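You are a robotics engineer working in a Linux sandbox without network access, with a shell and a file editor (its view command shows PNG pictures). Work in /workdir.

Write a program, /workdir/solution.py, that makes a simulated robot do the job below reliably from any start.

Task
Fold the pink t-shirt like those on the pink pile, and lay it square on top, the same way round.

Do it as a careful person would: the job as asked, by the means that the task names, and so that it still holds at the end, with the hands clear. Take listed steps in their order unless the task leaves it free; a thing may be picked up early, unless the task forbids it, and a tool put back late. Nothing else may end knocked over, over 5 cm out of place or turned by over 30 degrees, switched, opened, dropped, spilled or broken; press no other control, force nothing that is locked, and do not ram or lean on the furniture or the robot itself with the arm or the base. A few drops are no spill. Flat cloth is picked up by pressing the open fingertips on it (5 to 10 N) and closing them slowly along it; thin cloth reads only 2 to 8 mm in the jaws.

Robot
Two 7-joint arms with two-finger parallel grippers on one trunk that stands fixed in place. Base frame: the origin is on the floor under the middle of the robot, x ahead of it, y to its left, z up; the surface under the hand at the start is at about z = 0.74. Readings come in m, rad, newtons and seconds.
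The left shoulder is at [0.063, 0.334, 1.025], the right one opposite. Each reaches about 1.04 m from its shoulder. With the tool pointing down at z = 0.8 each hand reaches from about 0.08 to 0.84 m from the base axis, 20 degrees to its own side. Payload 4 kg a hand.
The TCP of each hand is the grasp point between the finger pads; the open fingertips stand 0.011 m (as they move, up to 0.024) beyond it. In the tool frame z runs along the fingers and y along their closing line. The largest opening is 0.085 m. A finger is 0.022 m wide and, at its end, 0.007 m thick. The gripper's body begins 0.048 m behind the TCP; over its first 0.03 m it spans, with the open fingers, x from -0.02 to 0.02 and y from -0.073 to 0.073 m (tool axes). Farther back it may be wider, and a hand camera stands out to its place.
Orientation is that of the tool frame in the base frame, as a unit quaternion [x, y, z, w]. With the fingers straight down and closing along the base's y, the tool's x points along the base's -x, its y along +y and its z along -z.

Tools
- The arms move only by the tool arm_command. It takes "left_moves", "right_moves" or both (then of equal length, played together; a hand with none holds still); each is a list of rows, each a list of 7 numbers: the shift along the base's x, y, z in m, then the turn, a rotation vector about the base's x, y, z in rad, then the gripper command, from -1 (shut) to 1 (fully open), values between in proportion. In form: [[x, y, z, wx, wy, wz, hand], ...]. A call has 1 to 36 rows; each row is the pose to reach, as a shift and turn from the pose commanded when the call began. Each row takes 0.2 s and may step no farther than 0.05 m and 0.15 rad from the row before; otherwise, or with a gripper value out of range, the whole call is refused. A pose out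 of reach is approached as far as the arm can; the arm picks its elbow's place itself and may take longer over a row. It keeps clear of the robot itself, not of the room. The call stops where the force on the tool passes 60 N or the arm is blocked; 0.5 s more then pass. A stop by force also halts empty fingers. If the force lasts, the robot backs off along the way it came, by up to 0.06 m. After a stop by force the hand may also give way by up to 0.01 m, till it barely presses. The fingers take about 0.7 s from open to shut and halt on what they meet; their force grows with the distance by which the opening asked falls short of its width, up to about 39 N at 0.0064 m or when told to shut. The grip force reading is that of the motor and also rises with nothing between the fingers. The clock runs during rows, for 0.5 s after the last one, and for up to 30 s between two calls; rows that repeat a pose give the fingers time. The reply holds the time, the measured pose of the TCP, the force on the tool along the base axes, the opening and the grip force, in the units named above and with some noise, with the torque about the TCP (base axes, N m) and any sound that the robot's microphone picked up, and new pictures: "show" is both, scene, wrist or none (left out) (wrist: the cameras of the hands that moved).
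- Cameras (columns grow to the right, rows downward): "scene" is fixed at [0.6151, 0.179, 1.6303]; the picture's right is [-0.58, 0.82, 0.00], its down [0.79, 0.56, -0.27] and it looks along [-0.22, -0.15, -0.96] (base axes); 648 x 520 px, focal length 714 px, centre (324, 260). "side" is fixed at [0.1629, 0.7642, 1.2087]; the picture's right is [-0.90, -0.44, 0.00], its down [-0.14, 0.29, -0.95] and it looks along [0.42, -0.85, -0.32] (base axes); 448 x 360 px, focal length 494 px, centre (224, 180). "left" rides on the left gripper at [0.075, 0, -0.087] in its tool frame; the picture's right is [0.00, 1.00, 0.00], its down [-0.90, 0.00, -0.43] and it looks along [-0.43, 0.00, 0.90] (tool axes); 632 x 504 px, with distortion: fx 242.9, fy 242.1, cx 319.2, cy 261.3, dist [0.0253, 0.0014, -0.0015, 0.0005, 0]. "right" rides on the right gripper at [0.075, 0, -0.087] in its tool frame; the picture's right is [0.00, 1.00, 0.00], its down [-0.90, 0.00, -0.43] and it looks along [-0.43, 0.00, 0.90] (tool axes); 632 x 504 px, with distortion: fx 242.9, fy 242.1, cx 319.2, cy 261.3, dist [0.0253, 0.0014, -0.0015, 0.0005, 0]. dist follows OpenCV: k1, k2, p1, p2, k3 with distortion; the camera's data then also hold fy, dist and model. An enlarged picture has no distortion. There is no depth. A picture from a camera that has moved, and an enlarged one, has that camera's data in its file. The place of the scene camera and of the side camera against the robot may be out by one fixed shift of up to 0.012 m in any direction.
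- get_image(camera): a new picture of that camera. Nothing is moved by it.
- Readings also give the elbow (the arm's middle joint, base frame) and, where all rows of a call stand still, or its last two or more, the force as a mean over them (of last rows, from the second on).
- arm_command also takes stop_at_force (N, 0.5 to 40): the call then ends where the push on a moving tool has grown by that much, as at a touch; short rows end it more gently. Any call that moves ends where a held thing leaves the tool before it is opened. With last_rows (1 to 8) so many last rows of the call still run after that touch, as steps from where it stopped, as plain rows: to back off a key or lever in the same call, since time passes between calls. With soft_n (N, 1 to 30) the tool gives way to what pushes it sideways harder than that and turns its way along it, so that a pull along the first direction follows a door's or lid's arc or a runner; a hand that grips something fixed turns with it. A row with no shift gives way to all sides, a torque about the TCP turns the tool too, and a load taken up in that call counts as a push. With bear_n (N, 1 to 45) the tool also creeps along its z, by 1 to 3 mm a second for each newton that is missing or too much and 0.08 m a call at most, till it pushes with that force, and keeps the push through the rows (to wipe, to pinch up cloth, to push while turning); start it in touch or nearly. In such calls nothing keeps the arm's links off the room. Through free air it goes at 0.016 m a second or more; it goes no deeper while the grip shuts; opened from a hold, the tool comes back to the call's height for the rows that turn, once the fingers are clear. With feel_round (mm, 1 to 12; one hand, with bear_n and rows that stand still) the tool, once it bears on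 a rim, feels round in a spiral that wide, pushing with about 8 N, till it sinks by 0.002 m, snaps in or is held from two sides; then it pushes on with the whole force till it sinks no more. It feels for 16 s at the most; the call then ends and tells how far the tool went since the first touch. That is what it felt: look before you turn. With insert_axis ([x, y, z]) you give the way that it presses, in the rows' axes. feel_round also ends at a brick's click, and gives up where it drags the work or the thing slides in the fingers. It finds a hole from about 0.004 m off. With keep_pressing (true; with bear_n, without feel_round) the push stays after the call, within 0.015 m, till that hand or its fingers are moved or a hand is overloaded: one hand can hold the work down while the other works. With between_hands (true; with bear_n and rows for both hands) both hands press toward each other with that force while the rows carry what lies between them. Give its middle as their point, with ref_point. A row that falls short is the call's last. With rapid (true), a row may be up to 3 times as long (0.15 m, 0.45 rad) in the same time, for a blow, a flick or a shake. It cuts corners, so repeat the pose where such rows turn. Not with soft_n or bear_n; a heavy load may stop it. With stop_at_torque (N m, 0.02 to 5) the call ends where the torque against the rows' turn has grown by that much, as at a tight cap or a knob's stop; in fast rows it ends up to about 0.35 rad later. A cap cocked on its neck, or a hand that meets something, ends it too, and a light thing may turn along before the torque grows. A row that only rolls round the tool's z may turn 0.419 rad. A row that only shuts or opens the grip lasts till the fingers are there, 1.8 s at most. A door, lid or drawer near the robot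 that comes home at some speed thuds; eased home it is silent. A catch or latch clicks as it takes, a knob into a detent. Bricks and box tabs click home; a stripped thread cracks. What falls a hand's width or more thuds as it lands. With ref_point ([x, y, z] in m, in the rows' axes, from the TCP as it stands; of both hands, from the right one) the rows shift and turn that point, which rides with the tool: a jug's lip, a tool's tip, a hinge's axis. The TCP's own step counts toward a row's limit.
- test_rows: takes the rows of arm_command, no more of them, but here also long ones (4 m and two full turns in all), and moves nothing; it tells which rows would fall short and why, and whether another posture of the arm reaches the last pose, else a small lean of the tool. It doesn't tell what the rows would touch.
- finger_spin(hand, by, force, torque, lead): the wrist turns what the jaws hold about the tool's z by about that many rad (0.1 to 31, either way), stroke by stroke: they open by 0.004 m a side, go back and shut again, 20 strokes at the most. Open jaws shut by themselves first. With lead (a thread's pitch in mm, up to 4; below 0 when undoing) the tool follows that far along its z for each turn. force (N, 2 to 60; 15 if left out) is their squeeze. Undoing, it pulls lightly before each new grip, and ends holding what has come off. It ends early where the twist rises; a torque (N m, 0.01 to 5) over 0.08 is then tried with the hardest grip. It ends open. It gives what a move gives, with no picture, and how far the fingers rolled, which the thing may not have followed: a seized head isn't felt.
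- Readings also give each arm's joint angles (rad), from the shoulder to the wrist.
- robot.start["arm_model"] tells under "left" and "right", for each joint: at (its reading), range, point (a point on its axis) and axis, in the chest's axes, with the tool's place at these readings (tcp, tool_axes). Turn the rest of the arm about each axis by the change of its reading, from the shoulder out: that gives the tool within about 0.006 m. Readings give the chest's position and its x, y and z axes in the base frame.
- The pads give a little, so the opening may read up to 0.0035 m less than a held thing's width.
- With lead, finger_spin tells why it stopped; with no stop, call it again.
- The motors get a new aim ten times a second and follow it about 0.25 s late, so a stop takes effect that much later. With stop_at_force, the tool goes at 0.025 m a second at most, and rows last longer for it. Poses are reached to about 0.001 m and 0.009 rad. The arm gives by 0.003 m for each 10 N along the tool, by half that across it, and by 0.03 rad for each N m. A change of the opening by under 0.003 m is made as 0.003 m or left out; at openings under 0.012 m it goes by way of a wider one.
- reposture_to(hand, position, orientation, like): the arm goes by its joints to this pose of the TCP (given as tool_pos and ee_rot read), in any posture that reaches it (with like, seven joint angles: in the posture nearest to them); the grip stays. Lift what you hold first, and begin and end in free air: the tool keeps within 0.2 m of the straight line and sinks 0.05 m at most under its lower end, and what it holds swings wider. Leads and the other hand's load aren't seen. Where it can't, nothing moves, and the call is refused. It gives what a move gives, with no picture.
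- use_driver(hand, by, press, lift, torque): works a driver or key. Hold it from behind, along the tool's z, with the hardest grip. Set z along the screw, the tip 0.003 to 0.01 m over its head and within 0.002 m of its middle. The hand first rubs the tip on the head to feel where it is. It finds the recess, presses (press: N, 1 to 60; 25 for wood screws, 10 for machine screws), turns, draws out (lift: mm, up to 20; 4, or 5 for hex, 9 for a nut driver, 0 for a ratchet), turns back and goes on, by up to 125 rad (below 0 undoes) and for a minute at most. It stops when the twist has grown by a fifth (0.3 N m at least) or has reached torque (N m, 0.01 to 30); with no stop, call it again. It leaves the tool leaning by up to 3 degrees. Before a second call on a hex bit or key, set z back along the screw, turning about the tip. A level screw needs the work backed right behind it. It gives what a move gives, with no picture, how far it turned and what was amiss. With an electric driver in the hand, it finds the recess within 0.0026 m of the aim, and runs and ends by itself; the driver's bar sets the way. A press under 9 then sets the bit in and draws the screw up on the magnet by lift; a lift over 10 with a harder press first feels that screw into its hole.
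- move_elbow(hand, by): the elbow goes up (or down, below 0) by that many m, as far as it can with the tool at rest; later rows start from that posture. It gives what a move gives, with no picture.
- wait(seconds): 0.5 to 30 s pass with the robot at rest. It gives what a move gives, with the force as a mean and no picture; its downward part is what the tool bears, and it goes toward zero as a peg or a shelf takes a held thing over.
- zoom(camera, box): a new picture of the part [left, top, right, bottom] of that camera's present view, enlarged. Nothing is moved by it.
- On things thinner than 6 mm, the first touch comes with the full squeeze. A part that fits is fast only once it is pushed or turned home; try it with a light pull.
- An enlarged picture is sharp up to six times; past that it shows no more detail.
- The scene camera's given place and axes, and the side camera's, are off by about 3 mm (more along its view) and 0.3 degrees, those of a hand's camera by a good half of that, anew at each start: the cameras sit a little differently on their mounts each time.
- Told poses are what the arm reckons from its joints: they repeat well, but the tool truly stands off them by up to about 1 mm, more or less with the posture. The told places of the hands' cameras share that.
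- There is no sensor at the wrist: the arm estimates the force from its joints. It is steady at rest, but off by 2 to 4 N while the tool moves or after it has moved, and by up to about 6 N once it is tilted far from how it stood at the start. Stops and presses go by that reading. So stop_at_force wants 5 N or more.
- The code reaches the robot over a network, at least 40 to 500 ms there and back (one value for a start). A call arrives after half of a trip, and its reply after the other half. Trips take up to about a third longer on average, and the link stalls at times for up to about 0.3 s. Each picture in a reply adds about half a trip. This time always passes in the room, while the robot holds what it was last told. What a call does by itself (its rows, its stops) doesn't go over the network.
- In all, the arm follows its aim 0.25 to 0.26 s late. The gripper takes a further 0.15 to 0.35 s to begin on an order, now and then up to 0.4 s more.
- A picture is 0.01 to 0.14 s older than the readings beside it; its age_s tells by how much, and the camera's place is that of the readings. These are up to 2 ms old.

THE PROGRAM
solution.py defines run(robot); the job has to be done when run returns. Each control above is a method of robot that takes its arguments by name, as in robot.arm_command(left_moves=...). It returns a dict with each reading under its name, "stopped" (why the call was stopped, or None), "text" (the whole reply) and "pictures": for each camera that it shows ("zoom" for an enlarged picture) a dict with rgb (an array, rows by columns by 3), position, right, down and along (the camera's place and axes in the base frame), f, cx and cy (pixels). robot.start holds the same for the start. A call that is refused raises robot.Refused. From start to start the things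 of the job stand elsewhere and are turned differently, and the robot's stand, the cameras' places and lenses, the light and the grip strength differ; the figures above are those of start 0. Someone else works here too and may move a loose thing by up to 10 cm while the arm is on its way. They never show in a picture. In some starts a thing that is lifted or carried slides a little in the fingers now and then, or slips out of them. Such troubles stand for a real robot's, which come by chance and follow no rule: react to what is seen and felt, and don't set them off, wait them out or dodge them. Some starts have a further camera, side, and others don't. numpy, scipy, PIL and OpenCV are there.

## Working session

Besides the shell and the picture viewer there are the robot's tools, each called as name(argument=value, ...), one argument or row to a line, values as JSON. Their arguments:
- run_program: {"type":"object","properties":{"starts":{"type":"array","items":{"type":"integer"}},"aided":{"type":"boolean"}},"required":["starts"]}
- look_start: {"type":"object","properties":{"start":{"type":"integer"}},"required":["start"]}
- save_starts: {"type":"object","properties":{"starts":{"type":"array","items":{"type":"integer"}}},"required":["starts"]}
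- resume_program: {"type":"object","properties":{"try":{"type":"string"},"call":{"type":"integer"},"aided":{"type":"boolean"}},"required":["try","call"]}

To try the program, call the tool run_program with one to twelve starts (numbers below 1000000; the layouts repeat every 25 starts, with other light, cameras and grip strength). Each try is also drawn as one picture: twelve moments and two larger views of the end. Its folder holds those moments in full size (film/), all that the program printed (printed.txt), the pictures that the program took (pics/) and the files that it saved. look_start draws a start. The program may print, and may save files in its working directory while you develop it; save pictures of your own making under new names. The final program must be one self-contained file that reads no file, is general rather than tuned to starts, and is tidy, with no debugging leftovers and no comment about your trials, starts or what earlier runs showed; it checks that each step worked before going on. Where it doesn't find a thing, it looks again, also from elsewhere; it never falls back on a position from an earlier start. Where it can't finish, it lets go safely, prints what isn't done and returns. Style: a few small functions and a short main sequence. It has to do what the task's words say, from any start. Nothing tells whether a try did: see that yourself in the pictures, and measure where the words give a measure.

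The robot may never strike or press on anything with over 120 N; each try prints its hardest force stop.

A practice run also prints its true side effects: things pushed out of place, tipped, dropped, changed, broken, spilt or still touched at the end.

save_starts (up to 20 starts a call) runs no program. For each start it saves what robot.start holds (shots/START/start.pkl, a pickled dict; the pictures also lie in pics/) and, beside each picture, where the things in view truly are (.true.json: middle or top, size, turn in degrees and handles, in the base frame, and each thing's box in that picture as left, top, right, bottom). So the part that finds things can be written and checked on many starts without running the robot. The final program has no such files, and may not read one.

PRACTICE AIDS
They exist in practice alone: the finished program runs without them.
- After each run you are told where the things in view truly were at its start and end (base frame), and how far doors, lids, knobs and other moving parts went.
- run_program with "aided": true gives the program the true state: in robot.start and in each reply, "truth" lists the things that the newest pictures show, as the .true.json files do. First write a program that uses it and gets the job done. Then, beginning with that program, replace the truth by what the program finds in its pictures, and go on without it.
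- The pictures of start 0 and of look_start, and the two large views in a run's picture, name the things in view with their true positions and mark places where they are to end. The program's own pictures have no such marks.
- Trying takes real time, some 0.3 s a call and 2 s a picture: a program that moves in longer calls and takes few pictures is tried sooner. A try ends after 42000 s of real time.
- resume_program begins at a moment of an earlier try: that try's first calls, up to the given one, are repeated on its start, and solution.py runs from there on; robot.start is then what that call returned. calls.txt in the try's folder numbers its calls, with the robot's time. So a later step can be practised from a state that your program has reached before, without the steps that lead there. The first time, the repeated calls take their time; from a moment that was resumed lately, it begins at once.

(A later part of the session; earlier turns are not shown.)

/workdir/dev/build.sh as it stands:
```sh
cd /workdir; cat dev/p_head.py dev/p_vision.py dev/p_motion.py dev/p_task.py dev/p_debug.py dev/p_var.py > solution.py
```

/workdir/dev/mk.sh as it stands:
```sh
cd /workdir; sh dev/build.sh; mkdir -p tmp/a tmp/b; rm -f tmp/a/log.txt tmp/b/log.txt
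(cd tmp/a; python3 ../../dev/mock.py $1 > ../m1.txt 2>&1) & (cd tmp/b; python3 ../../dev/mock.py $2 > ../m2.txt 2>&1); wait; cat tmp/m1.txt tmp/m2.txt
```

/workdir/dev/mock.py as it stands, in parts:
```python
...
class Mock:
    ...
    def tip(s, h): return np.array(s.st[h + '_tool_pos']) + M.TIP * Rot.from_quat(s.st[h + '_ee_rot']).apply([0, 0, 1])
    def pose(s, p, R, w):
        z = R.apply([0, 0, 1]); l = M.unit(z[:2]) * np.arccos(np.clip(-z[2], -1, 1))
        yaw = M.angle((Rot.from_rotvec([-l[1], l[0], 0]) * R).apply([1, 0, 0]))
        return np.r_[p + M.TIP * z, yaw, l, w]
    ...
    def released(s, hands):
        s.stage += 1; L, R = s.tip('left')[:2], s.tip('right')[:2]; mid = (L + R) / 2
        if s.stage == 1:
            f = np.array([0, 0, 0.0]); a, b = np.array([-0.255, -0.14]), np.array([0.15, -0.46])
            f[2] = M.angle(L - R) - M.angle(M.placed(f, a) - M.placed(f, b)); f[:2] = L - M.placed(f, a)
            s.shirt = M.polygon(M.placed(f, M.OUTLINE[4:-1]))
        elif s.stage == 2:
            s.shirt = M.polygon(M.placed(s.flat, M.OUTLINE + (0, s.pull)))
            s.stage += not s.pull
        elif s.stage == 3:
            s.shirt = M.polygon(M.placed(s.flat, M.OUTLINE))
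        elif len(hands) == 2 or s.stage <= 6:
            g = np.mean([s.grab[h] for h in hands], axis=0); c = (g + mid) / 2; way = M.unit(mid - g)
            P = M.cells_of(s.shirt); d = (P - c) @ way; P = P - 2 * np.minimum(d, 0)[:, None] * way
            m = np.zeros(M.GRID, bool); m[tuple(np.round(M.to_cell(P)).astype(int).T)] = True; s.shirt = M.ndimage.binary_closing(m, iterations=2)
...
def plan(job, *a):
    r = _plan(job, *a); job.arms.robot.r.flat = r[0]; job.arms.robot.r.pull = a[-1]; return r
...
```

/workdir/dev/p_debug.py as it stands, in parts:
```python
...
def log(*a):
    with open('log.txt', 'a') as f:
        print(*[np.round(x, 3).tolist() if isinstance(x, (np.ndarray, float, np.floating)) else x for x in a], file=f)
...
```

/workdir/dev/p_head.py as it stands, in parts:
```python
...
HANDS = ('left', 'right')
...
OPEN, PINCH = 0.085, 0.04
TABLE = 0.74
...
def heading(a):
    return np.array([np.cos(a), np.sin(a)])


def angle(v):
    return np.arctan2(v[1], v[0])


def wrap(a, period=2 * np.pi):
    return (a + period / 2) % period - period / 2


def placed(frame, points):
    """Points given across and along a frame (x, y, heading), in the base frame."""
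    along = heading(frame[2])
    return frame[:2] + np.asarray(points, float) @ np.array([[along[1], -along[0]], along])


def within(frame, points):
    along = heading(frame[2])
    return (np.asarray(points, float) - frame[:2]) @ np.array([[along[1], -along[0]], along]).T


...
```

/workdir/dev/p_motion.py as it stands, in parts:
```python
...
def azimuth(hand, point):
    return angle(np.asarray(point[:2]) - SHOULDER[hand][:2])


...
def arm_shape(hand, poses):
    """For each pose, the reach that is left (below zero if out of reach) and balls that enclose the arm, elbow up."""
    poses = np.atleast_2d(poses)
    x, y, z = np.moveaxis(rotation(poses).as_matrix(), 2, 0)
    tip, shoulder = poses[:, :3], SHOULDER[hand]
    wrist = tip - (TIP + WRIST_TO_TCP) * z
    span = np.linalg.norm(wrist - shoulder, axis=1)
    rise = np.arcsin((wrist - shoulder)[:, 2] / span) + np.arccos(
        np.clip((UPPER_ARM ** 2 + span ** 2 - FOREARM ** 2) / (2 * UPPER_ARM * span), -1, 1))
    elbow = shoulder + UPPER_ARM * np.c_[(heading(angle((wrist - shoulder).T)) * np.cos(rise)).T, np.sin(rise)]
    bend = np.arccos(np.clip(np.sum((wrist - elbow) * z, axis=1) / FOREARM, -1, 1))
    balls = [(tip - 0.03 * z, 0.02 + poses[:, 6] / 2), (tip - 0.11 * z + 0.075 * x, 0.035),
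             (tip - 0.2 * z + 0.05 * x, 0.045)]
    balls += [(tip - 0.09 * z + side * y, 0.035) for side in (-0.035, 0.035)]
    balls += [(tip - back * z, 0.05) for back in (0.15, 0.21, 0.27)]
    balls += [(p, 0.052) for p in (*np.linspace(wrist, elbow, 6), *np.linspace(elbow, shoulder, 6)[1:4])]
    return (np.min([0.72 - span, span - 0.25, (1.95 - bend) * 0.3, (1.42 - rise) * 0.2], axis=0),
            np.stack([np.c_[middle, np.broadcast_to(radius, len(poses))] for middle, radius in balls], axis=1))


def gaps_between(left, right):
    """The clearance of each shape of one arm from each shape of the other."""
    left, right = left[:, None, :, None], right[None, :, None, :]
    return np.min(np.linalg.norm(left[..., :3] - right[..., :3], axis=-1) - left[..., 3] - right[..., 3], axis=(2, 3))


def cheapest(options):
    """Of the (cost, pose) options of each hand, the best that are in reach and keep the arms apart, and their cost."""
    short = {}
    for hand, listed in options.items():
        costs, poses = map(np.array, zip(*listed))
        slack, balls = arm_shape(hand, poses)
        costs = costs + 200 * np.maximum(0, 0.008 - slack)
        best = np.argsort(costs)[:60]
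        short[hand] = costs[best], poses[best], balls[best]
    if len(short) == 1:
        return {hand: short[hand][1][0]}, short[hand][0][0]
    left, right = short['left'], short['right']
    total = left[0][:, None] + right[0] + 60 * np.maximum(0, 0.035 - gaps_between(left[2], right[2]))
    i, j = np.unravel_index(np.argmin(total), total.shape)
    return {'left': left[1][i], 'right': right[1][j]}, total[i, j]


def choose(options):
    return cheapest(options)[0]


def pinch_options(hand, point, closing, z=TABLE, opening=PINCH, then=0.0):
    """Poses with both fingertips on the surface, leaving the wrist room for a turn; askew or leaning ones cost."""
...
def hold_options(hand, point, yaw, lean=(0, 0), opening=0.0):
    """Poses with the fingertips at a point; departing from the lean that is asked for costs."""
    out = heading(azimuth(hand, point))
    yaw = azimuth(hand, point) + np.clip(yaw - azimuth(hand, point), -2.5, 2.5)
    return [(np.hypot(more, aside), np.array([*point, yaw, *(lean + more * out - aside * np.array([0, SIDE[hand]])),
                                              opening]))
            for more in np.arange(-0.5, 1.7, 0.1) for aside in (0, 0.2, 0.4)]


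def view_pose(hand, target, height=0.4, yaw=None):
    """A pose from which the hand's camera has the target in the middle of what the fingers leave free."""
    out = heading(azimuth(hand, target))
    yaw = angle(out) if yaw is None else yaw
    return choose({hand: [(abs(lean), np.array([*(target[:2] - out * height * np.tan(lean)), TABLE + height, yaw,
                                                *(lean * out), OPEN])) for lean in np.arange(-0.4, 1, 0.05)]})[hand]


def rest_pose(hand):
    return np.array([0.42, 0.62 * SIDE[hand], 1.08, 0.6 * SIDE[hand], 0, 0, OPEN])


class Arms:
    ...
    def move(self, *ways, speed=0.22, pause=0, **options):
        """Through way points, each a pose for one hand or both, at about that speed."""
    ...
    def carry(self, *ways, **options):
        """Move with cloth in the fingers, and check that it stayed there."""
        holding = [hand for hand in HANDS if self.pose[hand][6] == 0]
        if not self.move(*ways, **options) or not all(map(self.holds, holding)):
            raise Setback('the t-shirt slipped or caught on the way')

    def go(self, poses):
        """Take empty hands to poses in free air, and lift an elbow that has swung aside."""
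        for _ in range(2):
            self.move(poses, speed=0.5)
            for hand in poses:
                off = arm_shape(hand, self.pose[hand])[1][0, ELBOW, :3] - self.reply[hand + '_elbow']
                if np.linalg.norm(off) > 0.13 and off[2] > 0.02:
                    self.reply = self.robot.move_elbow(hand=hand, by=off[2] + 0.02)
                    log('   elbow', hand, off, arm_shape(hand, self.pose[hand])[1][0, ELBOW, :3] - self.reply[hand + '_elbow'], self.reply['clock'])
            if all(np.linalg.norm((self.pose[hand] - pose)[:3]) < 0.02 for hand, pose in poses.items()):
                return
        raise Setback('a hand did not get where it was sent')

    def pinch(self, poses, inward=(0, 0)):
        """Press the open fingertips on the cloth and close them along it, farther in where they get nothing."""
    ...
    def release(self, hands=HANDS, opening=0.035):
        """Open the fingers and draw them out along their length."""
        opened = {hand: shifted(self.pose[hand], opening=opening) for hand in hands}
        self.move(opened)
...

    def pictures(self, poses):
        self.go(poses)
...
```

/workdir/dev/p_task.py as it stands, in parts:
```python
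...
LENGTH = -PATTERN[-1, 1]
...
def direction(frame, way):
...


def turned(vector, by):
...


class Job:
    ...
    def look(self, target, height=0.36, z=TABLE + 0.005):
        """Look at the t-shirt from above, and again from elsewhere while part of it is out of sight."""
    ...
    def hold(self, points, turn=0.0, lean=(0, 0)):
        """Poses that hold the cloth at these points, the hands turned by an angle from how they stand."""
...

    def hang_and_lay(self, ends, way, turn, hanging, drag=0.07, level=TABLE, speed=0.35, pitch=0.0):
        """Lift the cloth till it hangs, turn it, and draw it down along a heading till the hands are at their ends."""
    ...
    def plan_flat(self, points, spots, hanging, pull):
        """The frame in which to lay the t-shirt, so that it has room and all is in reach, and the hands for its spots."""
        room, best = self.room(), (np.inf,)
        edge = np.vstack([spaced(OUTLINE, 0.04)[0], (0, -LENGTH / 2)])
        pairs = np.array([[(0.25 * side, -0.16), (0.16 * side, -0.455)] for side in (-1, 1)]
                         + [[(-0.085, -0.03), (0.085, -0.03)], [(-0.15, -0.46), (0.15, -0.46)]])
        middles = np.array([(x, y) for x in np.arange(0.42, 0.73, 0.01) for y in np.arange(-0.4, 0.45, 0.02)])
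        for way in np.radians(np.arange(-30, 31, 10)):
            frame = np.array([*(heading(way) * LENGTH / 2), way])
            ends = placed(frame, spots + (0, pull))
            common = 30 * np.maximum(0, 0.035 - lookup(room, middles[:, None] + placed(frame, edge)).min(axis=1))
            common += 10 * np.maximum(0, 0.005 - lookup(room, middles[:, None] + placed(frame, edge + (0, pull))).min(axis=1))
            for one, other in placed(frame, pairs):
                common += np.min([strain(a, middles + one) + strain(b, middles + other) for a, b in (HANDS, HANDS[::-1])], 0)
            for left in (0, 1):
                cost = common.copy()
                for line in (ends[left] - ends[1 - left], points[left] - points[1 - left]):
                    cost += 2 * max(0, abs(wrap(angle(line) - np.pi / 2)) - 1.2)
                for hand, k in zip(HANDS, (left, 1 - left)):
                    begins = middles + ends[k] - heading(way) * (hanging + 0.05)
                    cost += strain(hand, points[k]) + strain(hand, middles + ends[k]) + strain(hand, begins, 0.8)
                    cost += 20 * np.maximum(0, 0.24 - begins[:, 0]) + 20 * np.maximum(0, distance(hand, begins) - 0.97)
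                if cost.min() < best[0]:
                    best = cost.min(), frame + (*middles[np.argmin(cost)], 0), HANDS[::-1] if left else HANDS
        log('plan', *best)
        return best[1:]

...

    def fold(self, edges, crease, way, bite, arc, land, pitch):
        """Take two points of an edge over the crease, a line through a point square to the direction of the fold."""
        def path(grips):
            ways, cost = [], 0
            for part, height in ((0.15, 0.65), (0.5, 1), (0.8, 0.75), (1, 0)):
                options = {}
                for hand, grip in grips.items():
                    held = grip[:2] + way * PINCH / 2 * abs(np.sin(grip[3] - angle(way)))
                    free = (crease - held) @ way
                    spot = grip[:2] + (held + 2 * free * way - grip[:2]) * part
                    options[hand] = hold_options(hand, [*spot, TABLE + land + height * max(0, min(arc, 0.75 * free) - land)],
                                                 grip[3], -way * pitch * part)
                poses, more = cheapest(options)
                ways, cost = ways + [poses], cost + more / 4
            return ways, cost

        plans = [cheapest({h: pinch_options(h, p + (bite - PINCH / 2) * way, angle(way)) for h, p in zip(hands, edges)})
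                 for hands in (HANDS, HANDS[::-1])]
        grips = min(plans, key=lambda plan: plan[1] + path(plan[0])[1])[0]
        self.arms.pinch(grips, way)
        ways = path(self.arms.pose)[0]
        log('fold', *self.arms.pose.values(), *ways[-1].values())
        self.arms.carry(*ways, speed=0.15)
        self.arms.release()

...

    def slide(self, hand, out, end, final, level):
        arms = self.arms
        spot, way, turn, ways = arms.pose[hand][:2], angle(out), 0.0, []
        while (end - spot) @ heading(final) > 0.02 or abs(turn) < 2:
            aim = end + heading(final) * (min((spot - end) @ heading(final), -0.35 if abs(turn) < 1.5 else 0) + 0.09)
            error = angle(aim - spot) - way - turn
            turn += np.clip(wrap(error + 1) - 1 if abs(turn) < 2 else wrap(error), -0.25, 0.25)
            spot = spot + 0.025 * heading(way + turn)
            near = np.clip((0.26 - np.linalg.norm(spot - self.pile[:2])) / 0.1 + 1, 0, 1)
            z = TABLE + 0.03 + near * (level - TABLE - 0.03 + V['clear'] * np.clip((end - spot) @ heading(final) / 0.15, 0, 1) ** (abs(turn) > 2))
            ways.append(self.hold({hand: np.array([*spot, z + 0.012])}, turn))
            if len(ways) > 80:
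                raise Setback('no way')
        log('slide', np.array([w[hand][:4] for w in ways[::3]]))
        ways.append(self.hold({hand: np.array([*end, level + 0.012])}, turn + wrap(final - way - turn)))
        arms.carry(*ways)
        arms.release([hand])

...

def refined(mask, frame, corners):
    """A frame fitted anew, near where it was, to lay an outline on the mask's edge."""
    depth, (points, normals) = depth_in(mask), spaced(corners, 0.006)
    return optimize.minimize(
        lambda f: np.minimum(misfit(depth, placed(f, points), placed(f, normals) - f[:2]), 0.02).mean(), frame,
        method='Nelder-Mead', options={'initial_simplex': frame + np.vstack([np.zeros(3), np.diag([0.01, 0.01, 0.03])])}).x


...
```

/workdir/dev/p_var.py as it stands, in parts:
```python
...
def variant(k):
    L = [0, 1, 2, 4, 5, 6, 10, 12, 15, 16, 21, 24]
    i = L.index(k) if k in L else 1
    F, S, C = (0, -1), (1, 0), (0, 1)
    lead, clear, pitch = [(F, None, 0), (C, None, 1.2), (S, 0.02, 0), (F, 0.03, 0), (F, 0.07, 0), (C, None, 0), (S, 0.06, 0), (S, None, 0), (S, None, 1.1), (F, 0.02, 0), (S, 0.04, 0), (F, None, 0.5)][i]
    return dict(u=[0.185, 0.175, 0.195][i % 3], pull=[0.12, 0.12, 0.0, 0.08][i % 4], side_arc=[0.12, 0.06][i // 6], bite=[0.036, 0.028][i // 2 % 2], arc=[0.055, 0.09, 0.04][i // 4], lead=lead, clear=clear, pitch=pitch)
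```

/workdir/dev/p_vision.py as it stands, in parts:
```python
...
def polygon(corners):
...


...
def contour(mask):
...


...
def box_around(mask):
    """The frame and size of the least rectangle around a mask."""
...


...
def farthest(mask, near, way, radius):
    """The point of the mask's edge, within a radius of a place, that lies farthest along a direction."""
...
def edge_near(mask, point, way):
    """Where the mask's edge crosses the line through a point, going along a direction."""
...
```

```bash
cd /workdir && python3 - <<'E'
s=open('dev/p_motion.py').read()
s=s.replace("""            for more in np.arange(-0.5, 1.7, 0.1) for aside in (0, 0.2, 0.4)]""","""            for more in np.arange(-0.6, 1.7, 0.1) for aside in (-0.6, -0.3, 0, 0.2, 0.4)]""")
s=s.replace("np.argsort(costs)[:60]","np.argsort(costs)[:80]")
s=s.replace("""        for _ in range(2):
            self.move(poses, speed=0.5)
""","""        for _ in range(2):
            orders = [[poses]] + [[{hand: poses[hand]} for hand in hands if hand in poses] for hands in (HANDS, HANDS[::-1])]
            self.move(*max(orders, key=lambda ways: min(0.02, self.clearance(ways))), speed=0.5)
""")
s=s.replace("    def go(self, poses):",'''    def clearance(self, ways):
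        """The least gap between the arms on their way through way points."""
        last, gaps = self.pose, []
        for way in ways:
            goal = {**last, **way}
            gaps += list(np.diag(gaps_between(*(arm_shape(h, np.linspace(last[h], goal[h], 10))[1] for h in HANDS))))
            last = goal
        return min(gaps)

    def go(self, poses):''')
open('dev/p_motion.py','w').write(s)
s=open('dev/p_task.py').read()
a=s.index("    def slide("); b=s.index("def refined")
s=s[:a]+'''    def slide(self, hand, out, end, final, level, length=0.19):
        arms = self.arms
        first = arms.pose[hand][:2] - length * out
        last = end - length * heading(final)
        via = last - min(0.22, (last - first) @ heading(final) - 0.1) * heading(final)
        turn = wrap(angle(via - first) - angle(out) + np.pi) - np.pi
        total = turn + wrap(final - angle(via - first))
        track = [(first, t) for t in np.linspace(0, turn, 10)[1:]] + [(t, turn) for t in np.linspace(first, via, 4)[1:]]
        track += [(via, t) for t in np.linspace(turn, total, 3)[1:]] + [(t, total) for t in np.linspace(via, last, 5)[1:]]
        ways = []
        for tail, by in track:
            spot = tail + length * heading(angle(out) + by)
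            near = np.clip((0.24 - np.linalg.norm(spot - self.pile[:2])) / 0.08 + 1, 0, 1)
            z = TABLE + 0.02 + near * (level - TABLE - 0.02 + V['clear'] * min(1, np.linalg.norm(spot - end) / 0.15))
            ways.append(self.hold({hand: np.array([*spot, z + 0.012])}, by))
        log('slide', np.array([w[hand][:4] for w in ways[::2]]))
        arms.carry(*ways, speed=0.18)
        arms.release([hand])

    def packet(self, way):
        packet, size = box_around(self.shirt)
        quarters = np.round(wrap(way - packet[2]) / (np.pi / 2))
        packet[2], size = packet[2] + quarters * np.pi / 2, size[::-1] if quarters % 2 else size
        log('packet', packet, size)
        return packet, size

    def corners(self, packet, size, lead):
        out = direction(packet, lead)
        return np.array([edge_near(self.shirt, placed(packet, lead * size / 2 + across * lead[::-1]), out)
                         - (0.025 if lead[1] > 0 else 0.012) * out for across in (-0.08, 0.08)]), out

    def stack_with_both(self, way):
        lead = np.array(V['lead'], float)
        packet, size = self.packet(way)
        points, out = self.corners(packet, size, lead)
        hands = HANDS if points[0, 1] > points[1, 1] else HANDS[::-1]
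        turn = -np.pi / 2 - wrap(way - np.pi)
        self.arms.pinch(choose({h: pinch_options(h, p, angle(out), then=turn) for h, p in zip(hands, points)}), -out)
        shift = np.array([0.05, 0])
        self.arms.carry(*(self.hold({h: np.array([*(packet[:2] + shift * part + turned(p - packet[:2], turn * part)), TABLE + z])
                                     for h, p in zip(hands, points)}, turn * part)
                          for part, z in ((0.05, 0.03), (0.25, 0.04), (0.5, 0.04), (0.75, 0.04), (0.95, 0.03), (1, 0.018))), speed=0.15)
        self.arms.release()
        self.look(packet[:2] + shift, 0.3, TABLE + 0.015)
        packet, size = self.packet(way + turn)
        points, out = self.corners(packet, size, lead)
        ends = placed(self.pile, within(packet, points) - 0.005 * lead)
        hands = HANDS if ends[0, 1] > ends[1, 1] else HANDS[::-1]
        turn = wrap(self.pile[2] - packet[2])
        self.arms.pinch(choose({h: pinch_options(h, p, angle(out), then=turn) for h, p in zip(hands, points)}), -out)
        self.hang_and_lay(dict(zip(hands, ends)), angle(direction(self.pile, lead)), turn, size[1] - 0.02, 0.04, self.pile[3] + 0.008, 0.22)
        self.arms.pictures({'left': rest_pose('left'), 'right': view_pose('right', self.pile[:2], 0.33)})

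    def stack(self, way):
        """Hang the folded t-shirt by an edge and lay it on the pile."""
        if V['clear'] == 'two':
            return self.stack_with_both(way)
        packet, size = self.packet(way)
        lead, hand = np.array(V['lead'], float), 'right'
        out, depth = direction(packet, lead), np.abs(lead) @ size
        edge = edge_near(self.shirt, placed(packet, lead * size / 2), out)
        final = angle(direction(self.pile, lead))
        turn = wrap(final - angle(out) + np.pi) - np.pi
        inside = 0.03 if lead[1] > 0 else 0.012
        end = placed(self.pile, within(packet, edge) - (inside + 0.005) * lead)
        self.arms.go({'left': rest_pose('left')})
        self.arms.pinch(choose({hand: pinch_options(hand, edge - inside * out, angle(out),
                                                    then=turn - azimuth(hand, end) + azimuth(hand, edge))}), -out)
        if V['clear'] is None:
            self.hang_and_lay({hand: end}, final, turn, depth - inside, 0.04, self.pile[3] + 0.008, 0.22, V['pitch'])
        else:
            self.slide(hand, out, end, final, self.pile[3] + 0.008)
        self.arms.pictures({hand: view_pose(hand, self.pile[:2], 0.33)})


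'''+s[b:]
open('dev/p_task.py','w').write(s)
v=open('dev/p_var.py').read()
import re
v=re.sub(r"lead, clear, pitch = .*","lead, clear, pitch = [(F, 'two', 0), (C, None, 1.2), (S, 0.02, 0), (F, None, 0), (F, None, 0.4), (C, None, 0), (C, 'two', 0), (S, None, 0), (S, None, 1.1), (F, 'two', 0), (S, 0.05, 0), (S, 0.035, 0)][i]",v)
open('dev/p_var.py','w').write(v)
m=open('dev/mock.py').read()
m=m.replace("        elif len(hands) == 2 or s.stage <= 6:","""        elif s.stage >= 7:
            if len(hands) == 2:
                g = (s.grab['left'] + s.grab['right']) / 2; f0 = np.array([*g, M.angle(s.grab['left'] - s.grab['right'])]); f1 = np.array([*mid, M.angle(L - R)])
                s.shirt = M.polygon(M.placed(f1, M.within(f0, M.contour(s.shirt))))
        elif len(hands) == 2 or s.stage <= 6:""")
open('dev/mock.py','w').write(m)
E
sh dev/mk.sh "0 1 2 4 5 6" "10 12 15 16 21 24"; grep -h "^slide" tmp/a/log.txt tmp/b/log.txt | cut -c1-420
```

```text
== start 0
   pile err [-0. -0.] clock 139 stage 8 pics 25 cpu 14
== start 1
   !! stage 5 t 94.8 slack -0.058 gap -0.034 [0.39 0.07 0.77] [ 0.39 -0.07  0.77]
   !! stage 6 t 102.2 slack -0.122 gap 0.034 [0.46 0.18 1.04] [ 0.46 -0.18  1.04]
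   pile err [-0.02  0.  ] clock 130 stage 7 pics 22 cpu 13
== start 2
   !! stage 1 t 42.4 slack -0.007 gap 0.109 [0.34 0.26 1.17] [ 0.34 -0.1   1.17]
   !! stage 1 t 45.4 slack -0.006 gap 0.125 [0.76 0.26 0.75] [ 0.76 -0.1   0.75]
   pile err [0. 0.] clock 114 stage 7 pics 20 cpu 12
== start 4
   !! stage 0 t 6.6 slack -0.026 gap 0.173 [ 0.42 -0.31  1.14] [ 0.42 -0.62  1.08]
   pile err [ 0.04 -0.03] clock 129 stage 7 pics 22 cpu 13
== start 5
   pile err [ 0. -0.] clock 128 stage 7 pics 22 cpu 13
== start 6
   !! stage 6 t 102.6 slack -0.01 gap 0.055 [0.42 0.18 1.04] [ 0.42 -0.18  1.04]
   !! stage 6 t 106.2 slack -0.007 gap 0.192 [0.42 0.62 1.08] [ 0.42 -0.18  1.04]
   pile err [ 0. -0.] clock 128 stage 7 pics 22 cpu 13
== start 10
   !! stage 1 t 42.0 slack -0.027 gap 0.139 [0.29 0.33 1.18] [ 0.29 -0.01  1.18]
   !! stage 1 t 45.2 slack -0.014 gap 0.138 [0.72 0.33 0.75] [ 0.72 -0.01  0.75]
   pile err [ 0. -0.] clock 130 stage 8 pics 23 cpu 13
== start 12
   !! stage 0 t 0.0 slack -0.008 gap 0.253 [0.48 0.3  1.22] [ 0.48 -0.3   1.22]
   !! stage 1 t 42.2 slack -0.015 gap 0.09 [0.33 0.36 1.19] [0.33 0.04 1.19]
   !! stage 1 t 45.4 slack -0.009 gap 0.1 [0.77 0.36 0.75] [0.77 0.04 0.75]
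   !! stage 4 t 80.2 slack 0.017 gap -0.042 [0.6  0.45 0.82] [0.32 0.36 0.83]
   !! stage 4 t 87.2 slack 0.031 gap -0.027 [0.6  0.17 0.76] [0.31 0.26 0.76]
   pile err [0. 0.] clock 132 stage 7 pics 22 cpu 13
== start 15
   !! stage 5 t 93.6 slack -0.048 gap -0.052 [0.42 0.11 0.77] [ 0.42 -0.03  0.77]
   !! stage 6 t 101.2 slack -0.122 gap 0.047 [0.49 0.22 1.04] [ 0.49 -0.14  1.04]
   pile err [ 0. -0.] clock 132 stage 7 pics 22 cpu 13
== start 16
   !! stage 8 t 140.0 slack -0.008 gap 0.128 [0.42 0.62 1.08] [ 0.53 -0.36  1.07]
   pile err [ 0. -0.] clock 143 stage 8 pics 25 cpu 15
== start 21
   !! stage 0 t 6.8 slack -0.035 gap 0.127 [ 0.35 -0.28  1.14] [ 0.42 -0.62  1.08]
   !! stage 1 t 43.6 slack -0.009 gap 0.117 [ 0.24 -0.06  1.19] [ 0.35 -0.36  1.19]
   !! stage 1 t 46.8 slack -0.008 gap 0.116 [0.65 0.09 0.75] [ 0.76 -0.21  0.75]
   !! stage 3 t 54.8 slack 0.023 gap -0.013 [ 0.41 -0.34  0.83] [ 0.71 -0.33  0.82]
   !! stage 3 t 58.8 slack 0.02 gap 0.002 [ 0.41 -0.34  0.75] [ 0.71 -0.33  0.75]
   !! stage 3 t 61.6 slack 0.03 gap -0.026 [ 0.38 -0.25  0.76] [ 0.61 -0.07  0.76]
   pile err [ 0. -0.] clock 127 stage 7 pics 20 cpu 12
== start 24
   pile err [ 0. -0.] clock 124 stage 7 pics 22 cpu 13
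slide [[0.557, 0.168, 0.772, 2.807], [0.655, 0.091, 0.772, 2.137], [0.684, -0.031, 0.772, 1.467], [0.631, -0.144, 0.819, 0.797], [0.519, -0.199, 0.82, 0.127], [0.528, -0.268, 0.82, 0.127], [0.555, -0.297, 0.82, 0.248], [0.594, -0.336, 0.82, 0.369], [0.629, -0.427, 0.807, 0.369]]
slide [[0.489, -0.056, 0.772, -0.088], [0.629, -0.137, 0.772, -0.969], [0.655, -0.297, 0.772, -1.851], [0.548, -0.419, 0.772, -2.674], [0.386, -0.414, 0.772, -2.743], [0.305, -0.574, 0.849, -3.282], [0.32, -0.672, 0.85, -3.298], [0.389, -0.727, 0.85, -2.983], [0.406, -0.835, 0.818, -2.983]]
slide [[0.595, 0.15, 0.772, 2.817], [0.691, 0.077, 0.772, 2.167], [0.724, -0.04, 0.772, 1.517], [0.679, -0.153, 0.835, 0.867], [0.575, -0.216, 0.835, 0.217], [0.589, -0.282, 0.835, 0.217], [0.577, -0.319, 0.827, 0.108], [0.556, -0.348, 0.82, -0.0], [0.556, -0.405, 0.807, -0.0]]
```

```bash
cd /workdir && grep -h "^fold" tmp/b/log.txt | sed -n '7,9p;4,5p' | cut -c1-330; grep -h "^fold" tmp/a/log.txt | sed -n '6p' | cut -c1-330
```

```text
fold [0.595, -0.047, 0.746, -0.001, 0.0, 0.0, 0.0] [0.307, 0.04, 0.746, -0.001, 0.0, -0.0, 0.0] [0.595, 0.224, 0.758, -0.001, -0.0, -0.6, 0.0] [0.307, 0.138, 0.758, -0.001, -0.0, -0.6, 0.0]
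fold [0.597, 0.449, 0.746, -0.005, 0.0, 0.0, 0.0] [0.315, 0.365, 0.753, -0.005, 0.7, -0.003, 0.0] [0.596, 0.174, 0.758, -0.005, 0.003, 0.6, 0.0] [0.315, 0.261, 0.758, -0.005, 0.003, 0.6, 0.0]
fold [0.397, -0.12, 0.746, -0.001, 0.0, 0.0, 0.0] [0.685, -0.207, 0.746, -0.001, 0.0, -0.0, 0.0] [0.397, -0.022, 0.758, -0.001, -0.0, -0.6, 0.0] [0.685, 0.064, 0.758, -0.001, 0.337, -0.185, 0.0]
fold [0.687, 0.289, 0.746, -0.005, 0.0, 0.0, 0.0] [0.397, 0.205, 0.746, -0.005, 0.0, -0.0, 0.0] [0.686, 0.014, 0.758, -0.005, 0.181, 0.308, 0.0] [0.396, 0.101, 0.758, -0.005, 0.003, 0.6, 0.0]
fold [0.819, 0.111, 0.751, -1.269, 0.149, -0.477, 0.0] [0.819, -0.031, 0.752, 1.273, 0.176, 0.574, 0.0] [0.415, 0.11, 0.768, -1.269, 1.513, -0.342, 0.0] [0.416, -0.032, 0.768, 1.273, 0.5, 0.001, 0.0]
fold [0.788, 0.071, 0.751, -1.419, 0.076, -0.494, 0.0] [0.788, -0.07, 0.751, 1.423, 0.074, 0.495, 0.0] [0.387, 0.07, 0.768, -1.419, 0.5, 0.001, 0.0] [0.388, -0.071, 0.768, 1.423, 1.432, 0.457, 0.0]
```

```bash
cd /workdir && python3 - <<'E'
s=open('dev/p_motion.py').read()
s=s.replace("*np.linspace(elbow, shoulder, 6)[1:4])]\n","*np.linspace(elbow, shoulder, 6)[1:4])]\n    balls += [(np.broadcast_to(shoulder, tip.shape), 0.09)]\n")
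open('dev/p_motion.py','w').write(s)
s=open('dev/p_task.py').read()
a=s.index("    def fold(self"); b=s.index("    def slide(")
s=s[:a]+'''    def fold(self, spots, crease, way, arc, land, pitch):
        """Take two spots, each given by ways to pinch it, over the crease, which is square to the fold's direction."""
        def path(grips):
            ways, cost = [], 0
            for part, height in ((0.15, 0.65), (0.5, 1), (0.8, 0.75), (1, 0)):
                options = {}
                for hand, grip in grips.items():
                    held = grip[:2] + way * PINCH / 2 * abs(np.sin(grip[3] - angle(way)))
                    free = (crease - held) @ way
                    spot = grip[:2] + (held + 2 * free * way - grip[:2]) * part
                    options[hand] = hold_options(hand, [*spot, TABLE + land + height * max(0, min(arc, 0.75 * free) - land)],
                                                 grip[3], grip[4:6] - way * (pitch + grip[4:6] @ way) * part)
                poses, more = cheapest(options)
                ways, cost = ways + [poses], cost + more / 4
            return ways, cost

        plans = [cheapest({hand: sum((pinch_options(hand, point, angle(inward)) for point, inward in pinches), [])
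                           for hand, pinches in zip(hands, spots)}) for hands in (HANDS, HANDS[::-1])]
        grips = min(plans, key=lambda plan: plan[1] + path(plan[0])[1])[0]
        self.arms.pinch(grips, way)
        ways = path(self.arms.pose)[0]
        log('fold', *self.arms.pose.values(), *ways[-1].values())
        self.arms.carry(*ways, speed=0.15)
        self.arms.release()

    def fold_side(self, frame, side, width):
        out, along = direction(frame, (side, 0)), heading(frame[2])
        cuff = farthest(self.shirt, placed(frame, (side * 0.25, -0.16)), out, 0.13)
        sleeve = edge_near(self.shirt, cuff - 0.025 * along, out)
        hem = edge_near(self.shirt, placed(frame, (side * 0.125, -LENGTH)), -along)
        corner = edge_near(self.shirt, hem + 0.04 * out + 0.025 * along, out)
        log('side', side, within(frame, [cuff, sleeve, hem, corner]))
        self.fold([[(sleeve - 0.005 * out, -out)],
                   [(corner - 0.005 * out, -out), (corner - 0.015 * out - 0.02 * along, along + 0.01 * out)]],
                  placed(frame, (side * width, 0)), -out, V['side_arc'], 0.018, 0.6)
        self.look(placed(frame, (0, -LENGTH / 2)))

    def fold_half(self, frame):
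        along = heading(frame[2])
        if V['grip'] == 'edge':
            spots = [[(edge_near(self.shirt, placed(frame, (side * 0.08, -0.02)), along) - (V['bite'] - 0.02) * along, -along)] for side in (-1, 1)]
        else:
            outs = [direction(frame, (side, 0)) for side in (-1, 1)]
            spots = [[(edge_near(self.shirt, placed(frame, (side * 0.1, -0.04)), out) - (V['bite'] - 0.02) * out, -out)] for side, out in zip((-1, 1), outs)]
        self.fold(spots, placed(frame, (0, -LENGTH / 2 - 0.002)), -along, V['arc'], 0.028, 0.5)
        self.look(placed(frame, (0, -0.75 * LENGTH)), 0.33, TABLE + 0.015)

'''+s[b:]
s=s.replace("cost += 20 * np.maximum(0, 0.24 - begins[:, 0])","cost += 5 * np.maximum(0, 0.36 - begins[:, 0])").replace("shift, 0.3, TABLE","shift, 0.33, TABLE")
open('dev/p_task.py','w').write(s)
v=open('dev/p_var.py').read()
v=v.replace("bite=[0.036, 0.028][i // 2 % 2]","grip=['side', 'edge'][k in (1, 6, 10, 12, 21)], bite=[0.026, 0.036][k in (1, 6, 10, 12, 21, 2, 15)]")
open('dev/p_var.py','w').write(v)
E
sh dev/mk.sh "0 1 2 4 5 6" "10 12 15 16 21 24"
```

```text
== start 0
   !! stage 6 t 101.0 slack -0.006 gap 0.074 [0.48 0.3  1.07] [ 0.48 -0.06  1.07]
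   pile err [-0. -0.] clock 140 stage 8 pics 25 cpu 15
== start 1
   pile err [-0.02  0.  ] clock 127 stage 7 pics 22 cpu 13
== start 2
   pile err [0. 0.] clock 115 stage 7 pics 20 cpu 13
== start 4
   !! stage 0 t 6.6 slack -0.026 gap 0.173 [ 0.42 -0.31  1.14] [ 0.42 -0.62  1.08]
   !! stage 6 t 102.4 slack -0.006 gap 0.077 [0.49 0.02 1.07] [ 0.49 -0.34  1.07]
   pile err [ 0.04 -0.03] clock 128 stage 7 pics 22 cpu 13
== start 5
   pile err [ 0. -0.] clock 129 stage 7 pics 22 cpu 13
== start 6
   !! q7 left -2.75
   !! q7 left -2.78
   !! q7 left -2.82
   !! q7 left -2.82
   !! q7 left -2.83
   !! q7 left -2.84
   !! stage 6 t 102.2 slack -0.008 gap 0.065 [0.44 0.17 1.07] [ 0.44 -0.17  1.07]
   pile err [ 0. -0.] clock 128 stage 7 pics 22 cpu 13
== start 10
   pile err [ 0. -0.] clock 129 stage 8 pics 23 cpu 15
== start 12
   !! stage 0 t 0.0 slack -0.008 gap 0.253 [0.48 0.3  1.22] [ 0.48 -0.3   1.22]
   !! stage 6 t 102.2 slack -0.009 gap 0.092 [0.46 0.36 1.07] [0.44 0.   1.07]
   pile err [0. 0.] clock 129 stage 7 pics 22 cpu 13
== start 15
   pile err [ 0. -0.] clock 131 stage 7 pics 22 cpu 13
== start 16
   !! stage 8 t 137.6 slack -0.007 gap 0.128 [0.42 0.62 1.08] [ 0.53 -0.36  1.07]
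   pile err [ 0. -0.] clock 140 stage 8 pics 25 cpu 15
== start 21
   !! stage 0 t 6.8 slack -0.035 gap 0.127 [ 0.35 -0.28  1.14] [ 0.42 -0.62  1.08]
   !! stage 1 t 43.6 slack -0.009 gap 0.117 [ 0.24 -0.06  1.19] [ 0.35 -0.36  1.19]
   !! stage 1 t 46.8 slack -0.008 gap 0.116 [0.65 0.09 0.75] [ 0.76 -0.21  0.75]
   !! stage 6 t 97.8 slack -0.006 gap 0.209 [0.42 0.62 1.08] [ 0.45 -0.34  1.07]
   pile err [ 0. -0.] clock 123 stage 7 pics 20 cpu 12
== start 24
   pile err [ 0. -0.] clock 123 stage 7 pics 22 cpu 13
```

```bash
cd /workdir && wc -l dev/*.py solution.py
```

```text
   187 dev/base.py
    20 dev/e1.py
    33 dev/e2.py
    45 dev/e3.py
    19 dev/fing.py
    15 dev/geo.py
    12 dev/last.py
    12 dev/look.py
    92 dev/mock.py
    10 dev/mont.py
   195 dev/old_motion_008.py
   334 dev/old_task_007.py
   361 dev/old_task_008.py
    29 dev/p_debug.py
    72 dev/p_head.py
   221 dev/p_motion.py
   415 dev/p_task.py
     7 dev/p_var.py
   211 dev/p_vision.py
    13 dev/seq.py
    13 dev/t1.py
    19 dev/t2.py
    12 dev/t3.py
     8 dev/t4.py
    16 dev/t5.py
    13 dev/t6.py
     4 dev/truth.py
    29 dev/v.py
   955 solution.py
  3372 total
```

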